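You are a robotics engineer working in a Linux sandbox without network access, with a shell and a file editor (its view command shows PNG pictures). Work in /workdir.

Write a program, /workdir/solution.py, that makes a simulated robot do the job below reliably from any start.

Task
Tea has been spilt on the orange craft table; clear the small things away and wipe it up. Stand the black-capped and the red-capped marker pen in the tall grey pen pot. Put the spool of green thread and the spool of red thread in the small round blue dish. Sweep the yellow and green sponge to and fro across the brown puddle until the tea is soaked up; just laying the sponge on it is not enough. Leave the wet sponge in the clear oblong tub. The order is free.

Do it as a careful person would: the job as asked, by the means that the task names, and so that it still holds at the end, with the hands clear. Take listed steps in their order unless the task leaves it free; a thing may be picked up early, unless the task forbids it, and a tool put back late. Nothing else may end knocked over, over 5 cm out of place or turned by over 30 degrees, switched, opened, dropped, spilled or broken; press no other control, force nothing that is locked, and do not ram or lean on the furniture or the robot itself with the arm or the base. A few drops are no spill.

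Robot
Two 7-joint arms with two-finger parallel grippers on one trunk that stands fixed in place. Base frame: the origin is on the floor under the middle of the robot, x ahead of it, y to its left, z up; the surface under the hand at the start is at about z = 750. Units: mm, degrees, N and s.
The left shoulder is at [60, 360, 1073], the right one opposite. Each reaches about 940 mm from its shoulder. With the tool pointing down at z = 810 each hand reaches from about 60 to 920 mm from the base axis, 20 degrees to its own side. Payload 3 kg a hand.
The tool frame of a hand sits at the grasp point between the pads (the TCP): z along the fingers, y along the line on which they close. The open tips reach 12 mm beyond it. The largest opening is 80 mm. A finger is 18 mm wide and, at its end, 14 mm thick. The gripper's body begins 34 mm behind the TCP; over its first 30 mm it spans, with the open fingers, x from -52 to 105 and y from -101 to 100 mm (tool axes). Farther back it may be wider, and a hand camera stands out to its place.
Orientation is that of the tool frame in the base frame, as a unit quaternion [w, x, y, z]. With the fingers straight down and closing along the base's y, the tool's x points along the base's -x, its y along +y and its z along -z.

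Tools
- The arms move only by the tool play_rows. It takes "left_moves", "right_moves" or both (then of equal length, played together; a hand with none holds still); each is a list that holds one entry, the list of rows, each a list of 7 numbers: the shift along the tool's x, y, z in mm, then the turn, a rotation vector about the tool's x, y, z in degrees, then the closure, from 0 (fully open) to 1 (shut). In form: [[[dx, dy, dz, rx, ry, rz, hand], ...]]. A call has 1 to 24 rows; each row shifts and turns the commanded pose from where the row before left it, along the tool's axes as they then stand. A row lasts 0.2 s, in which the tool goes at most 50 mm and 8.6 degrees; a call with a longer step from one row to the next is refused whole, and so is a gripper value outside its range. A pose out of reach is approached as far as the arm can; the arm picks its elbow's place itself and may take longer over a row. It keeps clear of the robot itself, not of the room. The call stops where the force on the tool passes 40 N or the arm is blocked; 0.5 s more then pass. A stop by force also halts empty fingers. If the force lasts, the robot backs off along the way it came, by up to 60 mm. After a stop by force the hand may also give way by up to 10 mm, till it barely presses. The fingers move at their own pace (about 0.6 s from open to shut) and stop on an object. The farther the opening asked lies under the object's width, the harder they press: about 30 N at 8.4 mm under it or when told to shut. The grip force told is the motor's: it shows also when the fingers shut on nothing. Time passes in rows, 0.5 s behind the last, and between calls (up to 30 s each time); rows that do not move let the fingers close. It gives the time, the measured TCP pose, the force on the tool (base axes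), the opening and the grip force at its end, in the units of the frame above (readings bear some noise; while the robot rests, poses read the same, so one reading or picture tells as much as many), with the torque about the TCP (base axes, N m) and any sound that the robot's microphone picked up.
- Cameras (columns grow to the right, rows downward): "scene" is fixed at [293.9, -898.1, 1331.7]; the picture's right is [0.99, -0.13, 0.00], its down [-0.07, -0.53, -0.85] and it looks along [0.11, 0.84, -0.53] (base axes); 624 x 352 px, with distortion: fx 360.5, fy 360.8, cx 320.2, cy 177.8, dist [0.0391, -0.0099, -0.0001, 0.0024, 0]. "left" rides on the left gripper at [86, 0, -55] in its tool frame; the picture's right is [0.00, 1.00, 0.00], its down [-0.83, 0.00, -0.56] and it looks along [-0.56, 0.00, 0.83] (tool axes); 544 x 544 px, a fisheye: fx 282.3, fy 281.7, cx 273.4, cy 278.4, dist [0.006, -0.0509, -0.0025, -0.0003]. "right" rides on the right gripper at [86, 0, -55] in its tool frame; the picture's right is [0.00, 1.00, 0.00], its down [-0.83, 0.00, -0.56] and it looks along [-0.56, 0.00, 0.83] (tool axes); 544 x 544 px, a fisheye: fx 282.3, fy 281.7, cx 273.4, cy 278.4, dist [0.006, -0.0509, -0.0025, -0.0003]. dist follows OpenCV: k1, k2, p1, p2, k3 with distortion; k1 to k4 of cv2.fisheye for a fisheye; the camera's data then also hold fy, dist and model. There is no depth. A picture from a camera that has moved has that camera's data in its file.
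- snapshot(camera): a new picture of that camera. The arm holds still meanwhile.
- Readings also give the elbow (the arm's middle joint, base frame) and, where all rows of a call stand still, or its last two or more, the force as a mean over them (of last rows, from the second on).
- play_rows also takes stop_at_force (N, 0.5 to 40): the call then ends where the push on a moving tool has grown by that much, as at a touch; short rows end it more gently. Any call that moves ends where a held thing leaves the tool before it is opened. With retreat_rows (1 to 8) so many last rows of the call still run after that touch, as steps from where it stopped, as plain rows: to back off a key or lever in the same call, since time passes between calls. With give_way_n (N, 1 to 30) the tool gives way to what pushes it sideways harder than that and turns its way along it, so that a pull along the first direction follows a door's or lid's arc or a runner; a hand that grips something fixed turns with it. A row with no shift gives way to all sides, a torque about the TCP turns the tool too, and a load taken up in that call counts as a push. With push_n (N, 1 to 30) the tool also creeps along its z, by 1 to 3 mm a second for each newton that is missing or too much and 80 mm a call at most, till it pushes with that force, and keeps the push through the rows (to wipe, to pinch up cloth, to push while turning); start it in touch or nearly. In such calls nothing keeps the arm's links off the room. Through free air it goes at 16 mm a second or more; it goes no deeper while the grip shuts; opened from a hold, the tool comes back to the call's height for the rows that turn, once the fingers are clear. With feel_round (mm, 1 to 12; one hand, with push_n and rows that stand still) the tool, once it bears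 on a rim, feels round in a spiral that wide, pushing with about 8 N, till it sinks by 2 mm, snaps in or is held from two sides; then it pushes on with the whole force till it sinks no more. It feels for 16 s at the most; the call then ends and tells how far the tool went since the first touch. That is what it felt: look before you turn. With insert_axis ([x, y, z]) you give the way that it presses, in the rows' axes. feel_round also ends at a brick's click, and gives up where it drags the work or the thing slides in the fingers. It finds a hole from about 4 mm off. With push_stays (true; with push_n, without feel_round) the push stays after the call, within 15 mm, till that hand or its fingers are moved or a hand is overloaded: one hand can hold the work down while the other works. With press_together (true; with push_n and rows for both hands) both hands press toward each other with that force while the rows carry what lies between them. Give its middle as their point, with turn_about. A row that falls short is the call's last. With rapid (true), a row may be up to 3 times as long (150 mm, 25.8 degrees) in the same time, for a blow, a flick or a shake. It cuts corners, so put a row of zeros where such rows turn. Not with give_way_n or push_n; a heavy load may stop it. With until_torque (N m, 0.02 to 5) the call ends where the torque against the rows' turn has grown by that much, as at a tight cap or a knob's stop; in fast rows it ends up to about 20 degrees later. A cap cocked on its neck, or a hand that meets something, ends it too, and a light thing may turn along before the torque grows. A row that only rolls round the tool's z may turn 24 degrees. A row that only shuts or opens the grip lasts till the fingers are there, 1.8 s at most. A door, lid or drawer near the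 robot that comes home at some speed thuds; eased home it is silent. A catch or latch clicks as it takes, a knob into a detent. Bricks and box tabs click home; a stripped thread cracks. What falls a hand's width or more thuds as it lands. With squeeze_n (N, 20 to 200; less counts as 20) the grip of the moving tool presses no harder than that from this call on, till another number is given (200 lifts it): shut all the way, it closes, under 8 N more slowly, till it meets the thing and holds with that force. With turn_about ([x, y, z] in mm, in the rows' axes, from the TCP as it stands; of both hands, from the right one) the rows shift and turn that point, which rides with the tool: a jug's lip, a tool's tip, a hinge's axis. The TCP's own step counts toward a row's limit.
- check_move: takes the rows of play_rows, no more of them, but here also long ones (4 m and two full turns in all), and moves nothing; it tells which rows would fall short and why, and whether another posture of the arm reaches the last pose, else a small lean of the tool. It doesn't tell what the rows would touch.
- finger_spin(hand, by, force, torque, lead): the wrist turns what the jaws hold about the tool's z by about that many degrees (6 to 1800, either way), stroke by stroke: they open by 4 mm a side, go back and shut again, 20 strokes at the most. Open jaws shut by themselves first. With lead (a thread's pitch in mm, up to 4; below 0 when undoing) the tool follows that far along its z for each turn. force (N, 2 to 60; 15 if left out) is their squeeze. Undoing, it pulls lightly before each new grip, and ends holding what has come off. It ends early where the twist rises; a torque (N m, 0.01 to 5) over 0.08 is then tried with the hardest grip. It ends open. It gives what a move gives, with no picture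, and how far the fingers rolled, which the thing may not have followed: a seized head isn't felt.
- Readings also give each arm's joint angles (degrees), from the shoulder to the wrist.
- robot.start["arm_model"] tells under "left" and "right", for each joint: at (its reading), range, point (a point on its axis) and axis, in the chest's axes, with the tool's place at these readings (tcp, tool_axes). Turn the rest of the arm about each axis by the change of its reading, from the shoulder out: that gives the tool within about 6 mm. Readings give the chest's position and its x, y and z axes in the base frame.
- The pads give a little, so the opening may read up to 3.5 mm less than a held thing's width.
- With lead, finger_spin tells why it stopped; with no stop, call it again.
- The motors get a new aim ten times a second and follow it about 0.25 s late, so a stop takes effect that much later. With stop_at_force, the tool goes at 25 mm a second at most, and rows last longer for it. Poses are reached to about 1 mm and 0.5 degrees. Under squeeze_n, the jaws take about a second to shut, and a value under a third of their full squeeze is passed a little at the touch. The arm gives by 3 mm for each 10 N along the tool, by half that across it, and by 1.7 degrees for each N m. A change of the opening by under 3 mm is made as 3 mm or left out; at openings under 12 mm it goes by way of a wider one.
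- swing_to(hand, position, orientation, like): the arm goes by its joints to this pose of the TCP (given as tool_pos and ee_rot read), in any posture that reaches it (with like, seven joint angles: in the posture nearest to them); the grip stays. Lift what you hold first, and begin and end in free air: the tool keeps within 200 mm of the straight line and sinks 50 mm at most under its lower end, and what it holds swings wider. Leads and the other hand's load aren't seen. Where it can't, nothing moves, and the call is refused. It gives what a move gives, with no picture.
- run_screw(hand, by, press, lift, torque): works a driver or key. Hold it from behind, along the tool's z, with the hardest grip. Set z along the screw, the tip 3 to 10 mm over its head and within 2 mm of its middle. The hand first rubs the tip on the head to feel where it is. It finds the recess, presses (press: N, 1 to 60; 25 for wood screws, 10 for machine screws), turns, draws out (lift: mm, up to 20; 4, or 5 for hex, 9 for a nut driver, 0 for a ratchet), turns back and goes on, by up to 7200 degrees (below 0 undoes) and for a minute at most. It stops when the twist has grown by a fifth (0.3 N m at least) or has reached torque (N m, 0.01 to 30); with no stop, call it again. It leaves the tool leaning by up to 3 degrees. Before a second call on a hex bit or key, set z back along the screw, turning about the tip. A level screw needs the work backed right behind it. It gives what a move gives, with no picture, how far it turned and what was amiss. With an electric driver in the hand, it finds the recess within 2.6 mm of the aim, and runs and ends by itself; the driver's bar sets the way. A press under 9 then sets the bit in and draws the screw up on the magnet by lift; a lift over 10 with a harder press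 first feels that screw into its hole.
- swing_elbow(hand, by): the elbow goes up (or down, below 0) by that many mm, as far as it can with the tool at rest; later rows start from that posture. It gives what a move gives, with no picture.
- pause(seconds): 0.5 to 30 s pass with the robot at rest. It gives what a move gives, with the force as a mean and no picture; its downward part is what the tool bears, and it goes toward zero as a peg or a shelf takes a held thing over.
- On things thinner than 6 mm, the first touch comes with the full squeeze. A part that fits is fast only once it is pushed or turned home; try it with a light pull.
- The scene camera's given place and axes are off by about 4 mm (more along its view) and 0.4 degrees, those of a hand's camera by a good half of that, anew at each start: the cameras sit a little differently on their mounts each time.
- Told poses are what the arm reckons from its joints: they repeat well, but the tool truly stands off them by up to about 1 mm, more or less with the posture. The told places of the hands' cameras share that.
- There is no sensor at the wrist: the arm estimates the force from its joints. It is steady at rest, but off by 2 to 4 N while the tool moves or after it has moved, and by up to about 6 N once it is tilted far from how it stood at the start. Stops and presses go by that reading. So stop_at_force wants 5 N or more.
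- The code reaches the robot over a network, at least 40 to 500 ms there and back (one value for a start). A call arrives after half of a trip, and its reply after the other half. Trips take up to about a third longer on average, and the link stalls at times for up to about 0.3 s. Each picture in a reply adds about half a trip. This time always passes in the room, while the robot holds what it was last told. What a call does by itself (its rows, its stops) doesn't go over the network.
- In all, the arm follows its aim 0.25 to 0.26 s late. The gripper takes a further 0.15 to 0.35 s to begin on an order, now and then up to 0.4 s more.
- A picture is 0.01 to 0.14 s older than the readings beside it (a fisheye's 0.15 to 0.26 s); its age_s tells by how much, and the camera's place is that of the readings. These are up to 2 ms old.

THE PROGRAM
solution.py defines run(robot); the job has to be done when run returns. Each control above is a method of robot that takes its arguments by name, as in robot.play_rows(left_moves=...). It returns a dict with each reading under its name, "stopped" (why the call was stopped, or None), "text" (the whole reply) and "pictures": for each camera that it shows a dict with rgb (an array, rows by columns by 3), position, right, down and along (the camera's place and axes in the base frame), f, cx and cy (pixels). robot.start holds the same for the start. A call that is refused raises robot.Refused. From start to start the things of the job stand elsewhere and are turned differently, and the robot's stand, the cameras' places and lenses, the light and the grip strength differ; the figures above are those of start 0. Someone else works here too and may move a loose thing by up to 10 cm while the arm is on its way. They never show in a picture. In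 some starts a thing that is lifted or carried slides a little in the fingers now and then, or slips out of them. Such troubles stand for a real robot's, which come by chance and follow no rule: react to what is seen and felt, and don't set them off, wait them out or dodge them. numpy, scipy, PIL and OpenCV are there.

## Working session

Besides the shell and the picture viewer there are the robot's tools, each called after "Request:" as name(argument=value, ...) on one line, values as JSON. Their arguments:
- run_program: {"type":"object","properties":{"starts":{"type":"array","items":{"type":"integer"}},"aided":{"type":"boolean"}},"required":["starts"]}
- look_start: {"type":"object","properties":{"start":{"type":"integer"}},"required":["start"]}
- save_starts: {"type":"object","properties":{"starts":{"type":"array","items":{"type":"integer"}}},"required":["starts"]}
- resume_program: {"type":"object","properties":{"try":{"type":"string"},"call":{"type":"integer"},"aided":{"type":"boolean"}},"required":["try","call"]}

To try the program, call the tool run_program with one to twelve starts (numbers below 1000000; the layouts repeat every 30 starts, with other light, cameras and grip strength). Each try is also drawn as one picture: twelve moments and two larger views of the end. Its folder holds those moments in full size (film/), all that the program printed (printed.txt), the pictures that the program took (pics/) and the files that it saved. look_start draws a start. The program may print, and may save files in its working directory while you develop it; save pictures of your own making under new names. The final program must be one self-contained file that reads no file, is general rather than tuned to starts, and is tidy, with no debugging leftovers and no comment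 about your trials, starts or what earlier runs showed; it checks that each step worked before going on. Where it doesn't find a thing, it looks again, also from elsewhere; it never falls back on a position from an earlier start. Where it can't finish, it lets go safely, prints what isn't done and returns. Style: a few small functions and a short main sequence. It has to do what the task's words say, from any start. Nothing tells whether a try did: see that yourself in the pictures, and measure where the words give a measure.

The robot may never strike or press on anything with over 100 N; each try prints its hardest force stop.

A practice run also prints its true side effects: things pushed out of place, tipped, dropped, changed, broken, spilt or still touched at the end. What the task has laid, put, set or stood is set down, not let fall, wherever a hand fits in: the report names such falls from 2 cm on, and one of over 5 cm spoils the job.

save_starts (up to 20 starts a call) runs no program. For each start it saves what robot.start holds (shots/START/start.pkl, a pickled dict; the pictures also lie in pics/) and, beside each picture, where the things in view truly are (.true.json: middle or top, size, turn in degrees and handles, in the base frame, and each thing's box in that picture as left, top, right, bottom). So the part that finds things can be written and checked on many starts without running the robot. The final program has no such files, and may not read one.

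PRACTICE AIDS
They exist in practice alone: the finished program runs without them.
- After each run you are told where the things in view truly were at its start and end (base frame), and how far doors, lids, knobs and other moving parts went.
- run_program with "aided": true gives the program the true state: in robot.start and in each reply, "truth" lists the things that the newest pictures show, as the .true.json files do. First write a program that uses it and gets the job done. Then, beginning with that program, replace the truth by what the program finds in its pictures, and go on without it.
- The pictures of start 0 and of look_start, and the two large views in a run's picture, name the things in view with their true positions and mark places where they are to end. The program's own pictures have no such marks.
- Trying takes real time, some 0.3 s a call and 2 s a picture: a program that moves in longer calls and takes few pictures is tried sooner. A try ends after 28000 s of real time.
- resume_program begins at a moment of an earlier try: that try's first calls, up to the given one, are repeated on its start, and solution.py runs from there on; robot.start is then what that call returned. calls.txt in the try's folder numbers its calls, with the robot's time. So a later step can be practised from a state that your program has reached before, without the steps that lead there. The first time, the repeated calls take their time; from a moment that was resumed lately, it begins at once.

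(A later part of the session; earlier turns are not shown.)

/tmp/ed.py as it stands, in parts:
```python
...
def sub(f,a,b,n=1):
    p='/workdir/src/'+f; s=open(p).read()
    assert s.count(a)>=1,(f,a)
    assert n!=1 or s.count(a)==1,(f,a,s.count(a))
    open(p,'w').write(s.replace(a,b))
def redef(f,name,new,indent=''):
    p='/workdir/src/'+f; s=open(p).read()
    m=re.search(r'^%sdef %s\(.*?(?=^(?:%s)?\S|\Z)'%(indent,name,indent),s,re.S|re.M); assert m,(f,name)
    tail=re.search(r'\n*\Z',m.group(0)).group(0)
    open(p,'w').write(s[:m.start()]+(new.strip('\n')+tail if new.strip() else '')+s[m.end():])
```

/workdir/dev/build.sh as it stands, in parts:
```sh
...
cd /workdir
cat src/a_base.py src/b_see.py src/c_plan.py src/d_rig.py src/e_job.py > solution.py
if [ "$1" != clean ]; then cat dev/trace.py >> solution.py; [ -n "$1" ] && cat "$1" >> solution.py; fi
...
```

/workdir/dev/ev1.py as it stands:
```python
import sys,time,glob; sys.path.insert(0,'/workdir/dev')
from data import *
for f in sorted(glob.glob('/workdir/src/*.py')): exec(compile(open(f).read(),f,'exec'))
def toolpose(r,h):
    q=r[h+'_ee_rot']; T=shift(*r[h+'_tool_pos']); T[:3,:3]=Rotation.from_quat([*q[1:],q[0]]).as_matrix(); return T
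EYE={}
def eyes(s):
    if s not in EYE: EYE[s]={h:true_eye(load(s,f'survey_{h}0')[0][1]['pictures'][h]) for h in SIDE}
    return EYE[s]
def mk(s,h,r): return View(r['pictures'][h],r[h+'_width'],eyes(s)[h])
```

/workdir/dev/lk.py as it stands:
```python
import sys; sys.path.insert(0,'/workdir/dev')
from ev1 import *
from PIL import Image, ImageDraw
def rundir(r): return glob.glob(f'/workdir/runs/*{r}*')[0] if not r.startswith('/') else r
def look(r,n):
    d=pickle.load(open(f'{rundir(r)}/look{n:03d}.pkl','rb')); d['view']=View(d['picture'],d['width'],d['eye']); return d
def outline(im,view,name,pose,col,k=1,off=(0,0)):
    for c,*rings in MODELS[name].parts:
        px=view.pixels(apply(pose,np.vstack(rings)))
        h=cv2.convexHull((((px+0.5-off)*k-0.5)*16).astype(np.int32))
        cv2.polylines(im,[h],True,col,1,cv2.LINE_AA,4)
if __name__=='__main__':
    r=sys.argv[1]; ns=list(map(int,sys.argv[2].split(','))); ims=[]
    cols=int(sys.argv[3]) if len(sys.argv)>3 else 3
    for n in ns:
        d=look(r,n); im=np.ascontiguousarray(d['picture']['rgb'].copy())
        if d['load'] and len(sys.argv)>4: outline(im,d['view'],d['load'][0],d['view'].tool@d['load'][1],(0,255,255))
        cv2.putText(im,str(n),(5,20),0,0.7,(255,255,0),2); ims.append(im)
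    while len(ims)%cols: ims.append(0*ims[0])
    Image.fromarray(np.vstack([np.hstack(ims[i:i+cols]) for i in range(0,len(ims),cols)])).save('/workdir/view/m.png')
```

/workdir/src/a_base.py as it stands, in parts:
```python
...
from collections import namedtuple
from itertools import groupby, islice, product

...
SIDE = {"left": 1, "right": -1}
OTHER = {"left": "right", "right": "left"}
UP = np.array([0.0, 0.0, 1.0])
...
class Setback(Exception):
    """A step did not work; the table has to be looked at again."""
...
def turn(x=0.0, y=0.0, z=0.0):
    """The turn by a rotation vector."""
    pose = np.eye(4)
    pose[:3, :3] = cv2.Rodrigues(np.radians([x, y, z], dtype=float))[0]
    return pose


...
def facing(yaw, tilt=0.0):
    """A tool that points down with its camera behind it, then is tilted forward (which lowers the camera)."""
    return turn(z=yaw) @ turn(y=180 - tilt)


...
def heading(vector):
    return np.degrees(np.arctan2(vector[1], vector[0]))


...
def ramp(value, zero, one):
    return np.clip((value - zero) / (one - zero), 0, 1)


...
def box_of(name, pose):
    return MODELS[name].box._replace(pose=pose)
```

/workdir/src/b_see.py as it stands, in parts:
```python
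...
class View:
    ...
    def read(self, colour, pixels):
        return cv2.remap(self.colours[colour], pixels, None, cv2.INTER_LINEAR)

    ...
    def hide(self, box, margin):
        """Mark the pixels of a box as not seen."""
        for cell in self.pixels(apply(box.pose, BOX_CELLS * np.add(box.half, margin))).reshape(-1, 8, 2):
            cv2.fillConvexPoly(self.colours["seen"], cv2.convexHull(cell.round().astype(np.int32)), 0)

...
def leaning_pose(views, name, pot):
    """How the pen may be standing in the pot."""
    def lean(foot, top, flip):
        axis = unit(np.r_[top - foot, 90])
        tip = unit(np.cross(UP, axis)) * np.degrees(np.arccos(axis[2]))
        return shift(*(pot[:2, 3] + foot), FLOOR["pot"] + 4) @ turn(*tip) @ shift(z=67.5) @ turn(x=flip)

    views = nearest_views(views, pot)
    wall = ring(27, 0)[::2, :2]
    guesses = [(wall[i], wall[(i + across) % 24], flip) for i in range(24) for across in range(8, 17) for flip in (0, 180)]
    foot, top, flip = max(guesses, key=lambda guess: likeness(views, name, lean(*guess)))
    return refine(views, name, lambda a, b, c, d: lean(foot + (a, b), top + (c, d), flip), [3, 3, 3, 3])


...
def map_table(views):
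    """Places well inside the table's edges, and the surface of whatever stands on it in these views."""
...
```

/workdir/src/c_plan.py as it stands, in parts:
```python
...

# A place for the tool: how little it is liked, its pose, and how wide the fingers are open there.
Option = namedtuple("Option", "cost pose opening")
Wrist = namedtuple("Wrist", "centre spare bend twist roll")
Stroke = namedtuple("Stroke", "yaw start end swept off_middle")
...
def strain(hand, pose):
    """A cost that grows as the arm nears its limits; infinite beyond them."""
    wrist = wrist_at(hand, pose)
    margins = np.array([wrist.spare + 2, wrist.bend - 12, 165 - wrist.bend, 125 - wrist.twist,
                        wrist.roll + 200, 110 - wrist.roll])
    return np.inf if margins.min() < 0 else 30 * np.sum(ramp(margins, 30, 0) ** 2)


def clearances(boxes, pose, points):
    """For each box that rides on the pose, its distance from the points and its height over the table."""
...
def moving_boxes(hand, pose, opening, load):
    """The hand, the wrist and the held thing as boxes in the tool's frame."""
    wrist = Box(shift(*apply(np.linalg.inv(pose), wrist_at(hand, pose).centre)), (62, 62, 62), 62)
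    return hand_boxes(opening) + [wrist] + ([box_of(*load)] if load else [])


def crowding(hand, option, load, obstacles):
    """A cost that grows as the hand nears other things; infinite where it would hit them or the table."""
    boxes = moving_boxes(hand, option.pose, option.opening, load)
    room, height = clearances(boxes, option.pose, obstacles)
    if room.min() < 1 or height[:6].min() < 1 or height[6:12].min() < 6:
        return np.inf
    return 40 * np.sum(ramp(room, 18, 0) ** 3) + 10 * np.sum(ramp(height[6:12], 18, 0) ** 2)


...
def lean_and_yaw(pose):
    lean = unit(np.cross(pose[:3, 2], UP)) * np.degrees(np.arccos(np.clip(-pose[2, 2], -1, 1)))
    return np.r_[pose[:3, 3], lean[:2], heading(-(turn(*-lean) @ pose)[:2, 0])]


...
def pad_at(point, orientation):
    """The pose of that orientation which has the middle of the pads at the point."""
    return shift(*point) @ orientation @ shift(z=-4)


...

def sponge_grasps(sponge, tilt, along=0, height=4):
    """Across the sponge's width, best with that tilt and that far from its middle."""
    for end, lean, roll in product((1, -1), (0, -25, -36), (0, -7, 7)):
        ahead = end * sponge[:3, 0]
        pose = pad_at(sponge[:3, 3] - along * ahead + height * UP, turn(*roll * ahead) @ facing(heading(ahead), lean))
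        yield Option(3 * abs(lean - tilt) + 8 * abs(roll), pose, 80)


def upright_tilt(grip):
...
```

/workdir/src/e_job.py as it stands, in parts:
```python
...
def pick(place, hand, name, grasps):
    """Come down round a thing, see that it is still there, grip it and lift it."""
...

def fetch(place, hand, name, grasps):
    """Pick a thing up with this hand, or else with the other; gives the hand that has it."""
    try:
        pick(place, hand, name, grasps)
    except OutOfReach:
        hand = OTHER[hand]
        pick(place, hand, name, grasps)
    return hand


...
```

View /workdir/view/m.png

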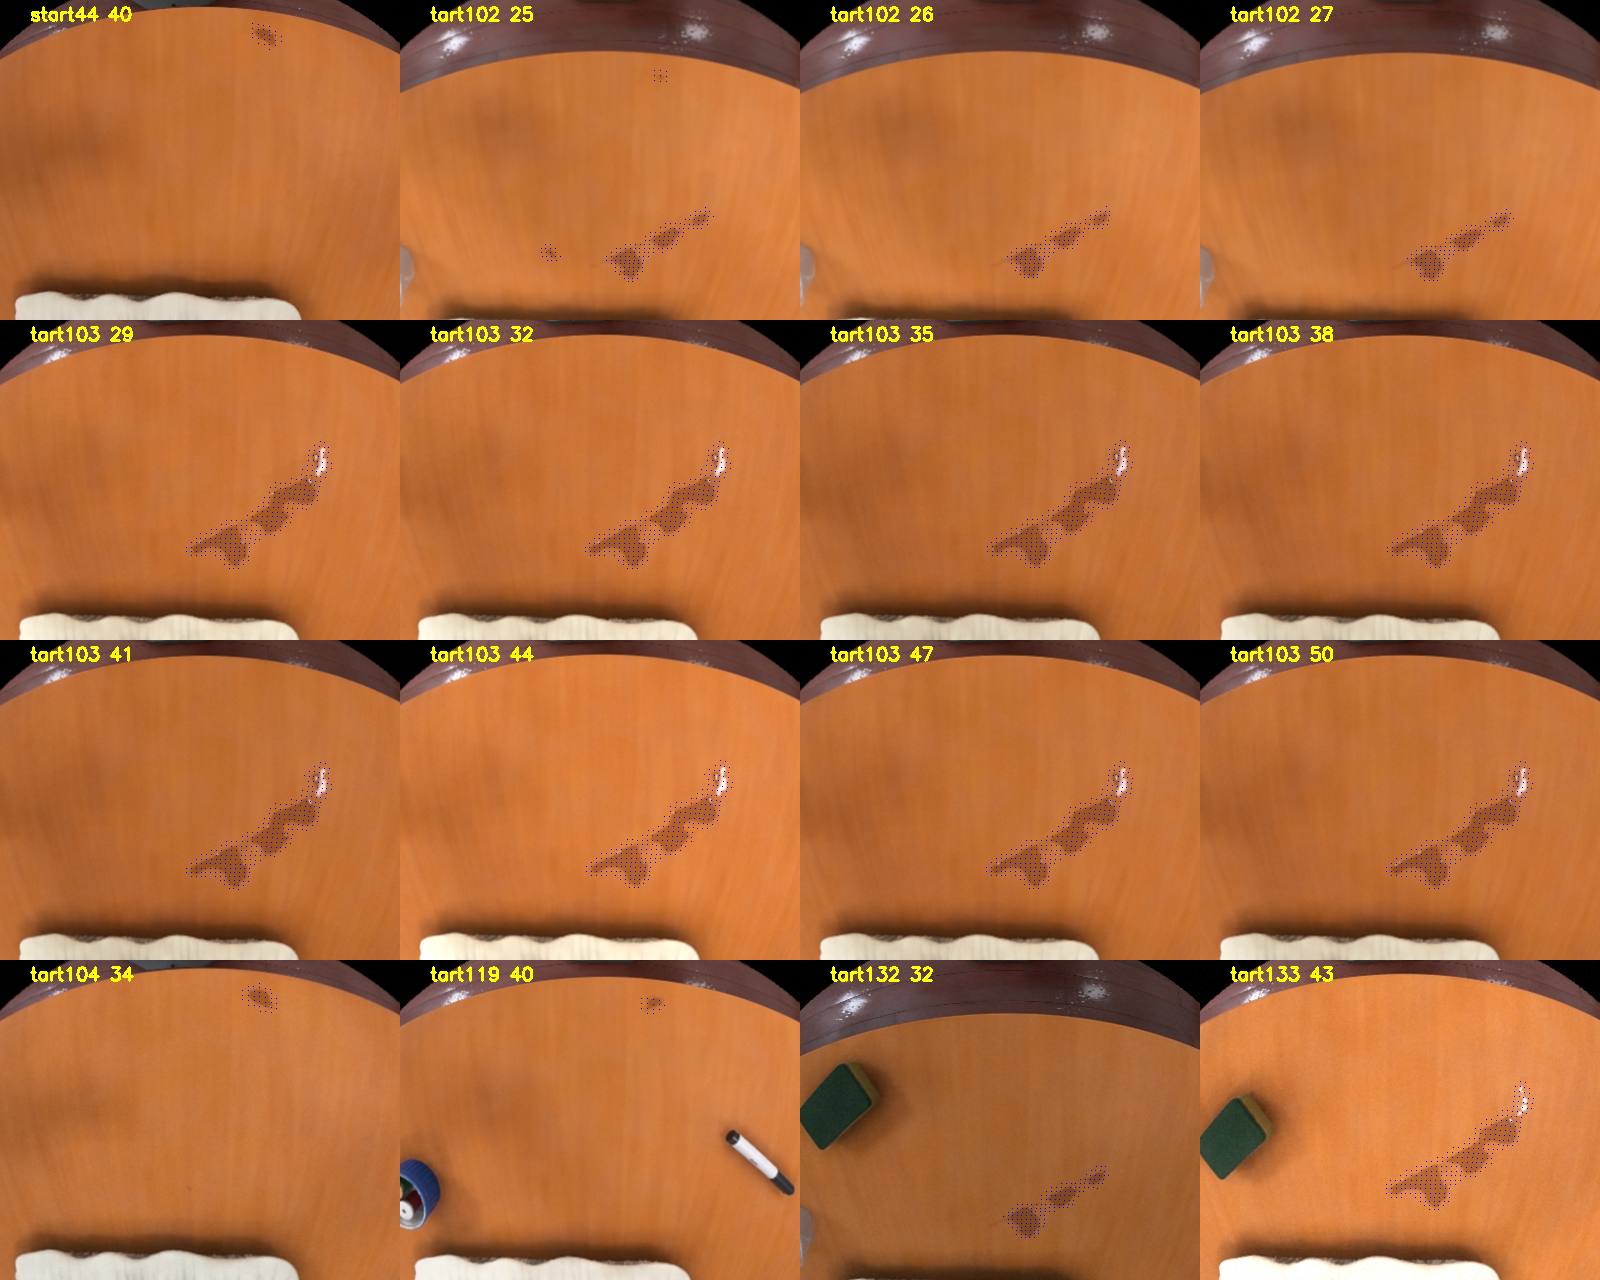

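```bash
cd /workdir && export OMP_NUM_THREADS=1 OPENBLAS_NUM_THREADS=1 && cat dev/p1.py | head -60; cat > dev/g1.py <<'EOF'
import sys; sys.path.insert(0,'dev')
from lk import *
r='015_start134'
ds=[look(r,n) for n in range(1,7)]; views=[d['view'] for d in ds]
things=look(r,7)['things']
for v in views:
    for nm,p in things.items(): v.hide(box_of(nm,p),7)
spots,clutter=map_table(views)
th=look(r,33)['things']; sp=th['sponge']; print(sp.round(2))
for hand in SIDE:
    for o in sponge_grasps(sp,0):
        b=moving_boxes(hand,o.pose,o.opening,None); room,h=clearances(b,o.pose,clutter)
        print(hand,lean_and_yaw(o.pose).round(),'strain %.0f'%strain(hand,o.pose),'room %.1f box%d'%(room.min(),room.argmin()),'h %.1f %.1f'%(h[:6].min(),h[6:12].min()))
c=clutter[(abs(clutter[:,1]+74)<40)&(clutter[:,0]<900)]
for x in range(780,900,8):
    m=(c[:,0]>=x)&(c[:,0]<x+8); print(x,c[m,2].max() if m.any() else None,end='; ')
EOF
python3 dev/g1.py; python3 dev/lk.py 015_start134 32,4,1 3
```

```text
import sys; sys.path.insert(0,'dev')
from t21 import *
def first(hand,options,load,obs,sequel=lambda o:0):
    for o in ranked(hand,list(options),load,obs,sequel): return o
def desc(hand,o):
    if o is None: return 'NONE'
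    w=wrist_at(hand,o.pose); s=lean_and_yaw(o.pose)
    return 'c%.0f(%.0f,%.0f sp%.0f b%.0f tw%.0f r%.0f lean%.0f op%d)'%(o.cost,*o.pose[:2,3],w.spare,w.bend,w.twist,w.roll,np.hypot(*s[3:5]),o.opening)
def aside(W,hand,load,here,takers):
    obstacles=W.obstacles(); name,grip=load
    def next_grasp(option):
        grasp = next(GRASPS[kind(name)](option.pose @ grip))
        return sum(min(3 * (strain(taker, grasp.pose) + crowding(taker, grasp, None, obstacles)), 200) for taker in takers)
    spots = W.spots[np.linalg.norm(W.spots - shoulder(hand)[:2], axis=1) < 800]
    options = [option._replace(cost=option.cost + 0.1 * gap(here, option.pose)) for option in table_places(load, spots, W.puddle, obstacles)]
    return first(hand,options,load,obstacles,next_grasp)
for s in range(int(sys.argv[1]),int(sys.argv[2])):
    d=world(s); W=Workplace(None); W.things=dict(d['things']); W.clutter=d['clutter']; W.spots=d['spots']; W.puddle=d['tea']
    for name in HOME:
      if name=='sponge':
        t0=time.time(); P=W.things.pop(name); o=next(sponge_grasps(P,0)); load=(name,np.linalg.inv(o.pose)@P)
        p=aside(W,'right',load,shift(*W.puddle.mean(0),800),SIDE); W.things[name]=p.pose@load[1]
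        g=[first(h,sponge_grasps(W.things[name],0),None,W.obstacles(but=name)) for h in SIDE]
        print(s,'sponge aside',desc('right',p),'wet %.0f'%KDTree(W.puddle).query(p.pose[:2,3])[0],['%.0f'%x.cost if x else None for x in g],'%.1fs'%(time.time()-t0))
      for go in range(3):
        t0=time.time()
        home=HOME[name]; hand=hand_for(W.things[home])
        o=first(hand,GRASPS[name.split()[-1]](W.things[name]),None,W.obstacles(but=name))
        line='%d %-11s %s %s pick %s'%(s,name,hand,W.things[name][:2,3].round(),desc(hand,o)); again=False
        if o:
            load=(name,np.linalg.inv(o.pose)@W.things.pop(name))
            if can_stand(*load):
                p=first(hand,PLACES[home][0](load,W.things[home]),load,W.obstacles())
                line+=' place %s'%desc(hand,p)
            else:
                p=aside(W,hand,load,o.pose,[hand]); again=True
                line+=' ASIDE %s'%desc(hand,p)
            if p: W.things[name]=p.pose@load[1]
        if (go and (again or o.cost>20)) or not o or not p or (o.cost>60 and not again) or p.cost>90 or time.time()-t0>5: print(line,'%.1fs'%(time.time()-t0),flush=True)
        if not again: break
[[-4.0000e-02 -1.0000e+00  0.0000e+00  7.5221e+02]
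 [ 1.0000e+00 -4.0000e-02  0.0000e+00 -7.1880e+01]
 [ 0.0000e+00  0.0000e+00  1.0000e+00  7.6600e+02]
 [ 0.0000e+00  0.0000e+00  0.0000e+00  1.0000e+00]]
left [752. -72. 774.   0.   0.  92.] strain inf room -5.5 box6 h 12.0 58.0
left [752. -72. 774.   0.  -7.  92.] strain inf room -0.3 box4 h 5.6 46.6
left [753. -72. 774.  -0.   7.  92.] strain inf room -13.2 box6 h 5.6 46.6
left [752. -70. 774. -25.  -1.  92.] strain 16 room -13.8 box6 h 9.3 41.9
left [752. -70. 774. -25.  -8.  91.] strain 12 room -5.3 box6 h 2.9 35.0
left [753. -70. 774. -25.   5.  94.] strain 39 room -19.9 box6 h 2.9 35.0
left [752. -70. 773. -36.  -2.  92.] strain 1 room -15.1 box6 h 8.6 28.7
left [752. -70. 773. -36.  -8.  90.] strain 2 room -9.5 box6 h 2.3 26.2
left [753. -70. 773. -36.   4.  95.] strain 11 room -20.4 box6 h 2.3 26.2
left [752. -72. 774.  -0.  -0. -88.] strain inf room -5.5 box6 h 12.0 58.0
left [753. -72. 774.  -0.   7. -88.] strain inf room -13.2 box6 h 5.6 46.6
left [752. -72. 774.   0.  -7. -88.] strain 19 room -0.3 box1 h 5.6 46.6
left [752. -74. 774.  25.   1. -88.] strain inf room -15.8 box6 h 9.3 41.9
left [753. -74. 774.  25.   8. -89.] strain inf room -22.6 box6 h 2.9 35.0
left [752. -74. 774.  25.  -5. -86.] strain inf room -6.2 box6 h 2.9 35.0
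left [752. -74. 773.  36.   2. -88.] strain inf room -16.9 box6 h 8.6 28.7
left [753. -74. 773.  36.   8. -90.] strain inf room -23.4 box6 h 2.3 26.2
left [752. -74. 773.  36.  -4. -85.] strain inf room -11.7 box6 h 2.3 26.2
right [752. -72. 774.   0.   0.  92.] strain 0 room -5.5 box6 h 12.0 58.0
right [752. -72. 774.   0.  -7.  92.] strain 0 room -0.3 box4 h 5.6 46.6
right [753. -72. 774.  -0.   7.  92.] strain 0 room -13.2 box6 h 5.6 46.6
right [752. -70. 774. -25.  -1.  92.] strain 7 room -13.8 box6 h 9.3 41.9
right [752. -70. 774. -25.  -8.  91.] strain 0 room -5.3 box6 h 2.9 35.0
right [753. -70. 774. -25.   5.  94.] strain inf room -19.9 box6 h 2.9 35.0
right [752. -70. 773. -36.  -2.  92.] strain inf room -15.1 box6 h 8.6 28.7
right [752. -70. 773. -36.  -8.  90.] strain 10 room -9.5 box6 h 2.3 26.2
right [753. -70. 773. -36.   4.  95.] strain inf room -20.4 box6 h 2.3 26.2
right [752. -72. 774.  -0.  -0. -88.] strain inf room -5.5 box6 h 12.0 58.0
right [753. -72. 774.  -0.   7. -88.] strain 27 room -13.2 box6 h 5.6 46.6
right [752. -72. 774.   0.  -7. -88.] strain inf room -0.3 box1 h 5.6 46.6
right [752. -74. 774.  25.   1. -88.] strain 0 room -15.8 box6 h 9.3 41.9
right [753. -74. 774.  25.   8. -89.] strain 1 room -22.6 box6 h 2.9 35.0
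right [752. -74. 774.  25.  -5. -86.] strain 2 room -6.2 box6 h 2.9 35.0
right [752. -74. 773.  36.   2. -88.] strain 0 room -16.9 box6 h 8.6 28.7
right [753. -74. 773.  36.   8. -90.] strain 0 room -23.4 box6 h 2.3 26.2
right [752. -74. 773.  36.  -4. -85.] strain 0 room -11.7 box6 h 2.3 26.2
780 None; 788 None; 796 791.2000122070312; 804 794.4000244140625; 812 799.5100708007812; 820 808.4601440429688; 828 None; 836 818.0601806640625; 844 827.63037109375; 852 None; 860 828.0; 868 828.0; 876 None; 884 828.0; 892 828.0; 
```

View /workdir/view/m.png

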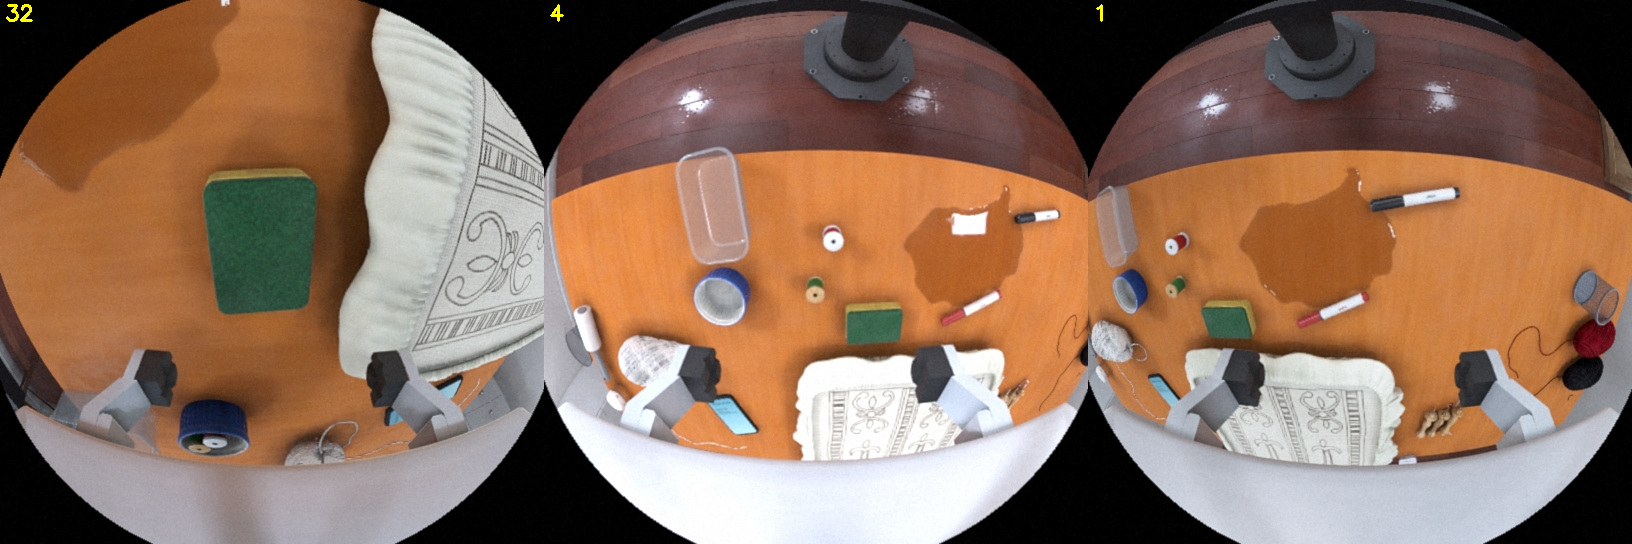

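```bash
cd /workdir && export OMP_NUM_THREADS=1 OPENBLAS_NUM_THREADS=1 && python3 - <<'EOF'
exec(open('/tmp/ed.py').read())
sub('a_base.py','from itertools import','from contextlib import suppress\nfrom itertools import')
sub('c_plan.py','''# A place for the tool: how little it is liked, its pose, and how wide the fingers are open there.
Option = namedtuple("Option", "cost pose opening")
''','''# A place for the tool: how little it is liked, its pose, how wide the fingers are open there,
# and how far the hand may reach into the cautious outlines of other things.
Option = namedtuple("Option", "cost pose opening leeway", defaults=[0])
''')
sub('c_plan.py','''    if room.min() < 1 or height[:6].min() < 1 or height[6:12].min() < 6:
        return np.inf
    return 40 * np.sum(ramp(room, 18, 0) ** 3) + 10 * np.sum(ramp(height[6:12], 18, 0) ** 2)
''','''    if room.min() < 1 - option.leeway or height[:6].min() < 1 or height[6:12].min() < 6:
        return np.inf
    return np.sum(40 * ramp(room, 18, 0) ** 3 + 200 * ramp(room, 0, -10)) + 10 * np.sum(ramp(height[6:12], 18, 0) ** 2)
''')
redef('c_plan.py','sponge_grasps','''
def sponge_grasps(sponge, tilt, along=0, height=4):
    """Across the sponge's width, best with that tilt, that far from its middle and that high over it."""
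    for end, lean, roll, (rise, opening) in product((1, -1), (0, -25, -36), (0, -7, 7), ((height, 80), (10, 72))):
        ahead = end * sponge[:3, 0]
        pose = pad_at(sponge[:3, 3] - along * ahead + rise * UP, turn(*roll * ahead) @ facing(heading(ahead), lean))
        yield Option(3 * abs(lean - tilt) + 8 * abs(roll) + 5 * (80 - opening), pose, opening)
''')
redef('e_job.py','fetch','''
def fetch(place, hand, name, grasps):
    """Pick a thing up with this hand or else the other, if need be brushing past its neighbours; gives that hand."""
    for leeway, taker in product((0, 8), (hand, OTHER[hand])):
        with suppress(OutOfReach):
            pick(place, taker, name, lambda pose: [option._replace(leeway=leeway) for option in grasps(pose)])
            return taker
    raise Setback(f"neither hand can get at the {name}")
''')
sub('b_see.py','''    guesses = [(wall[i], wall[(i + across) % 24], flip) for i in range(24) for across in range(8, 17) for flip in (0, 180)]
''','''    guesses = [(wall[i], wall[(i + across) % 24], flip)
               for i, across, flip in product(range(24), (0, 4, 8, 10, 11, 12, 13, 14, 16, 20), (0, 180))]
''')
EOF
dev/build.sh clean; python3 dev/g1.py | grep -v "inf" | awk '{ for(i=1;i<=NF;i++) if($i=="room" && $(i+1)>0) print }'; dev/build.sh
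```

```text
1214 solution.py
left [752. -72. 780.   0.  -7. -88.] strain 17 room 5.7 box1 h 12.1 52.6
right [752. -72. 780.   0.  -7.  92.] strain 0 room 5.7 box4 h 12.1 52.6
1302 solution.py
```

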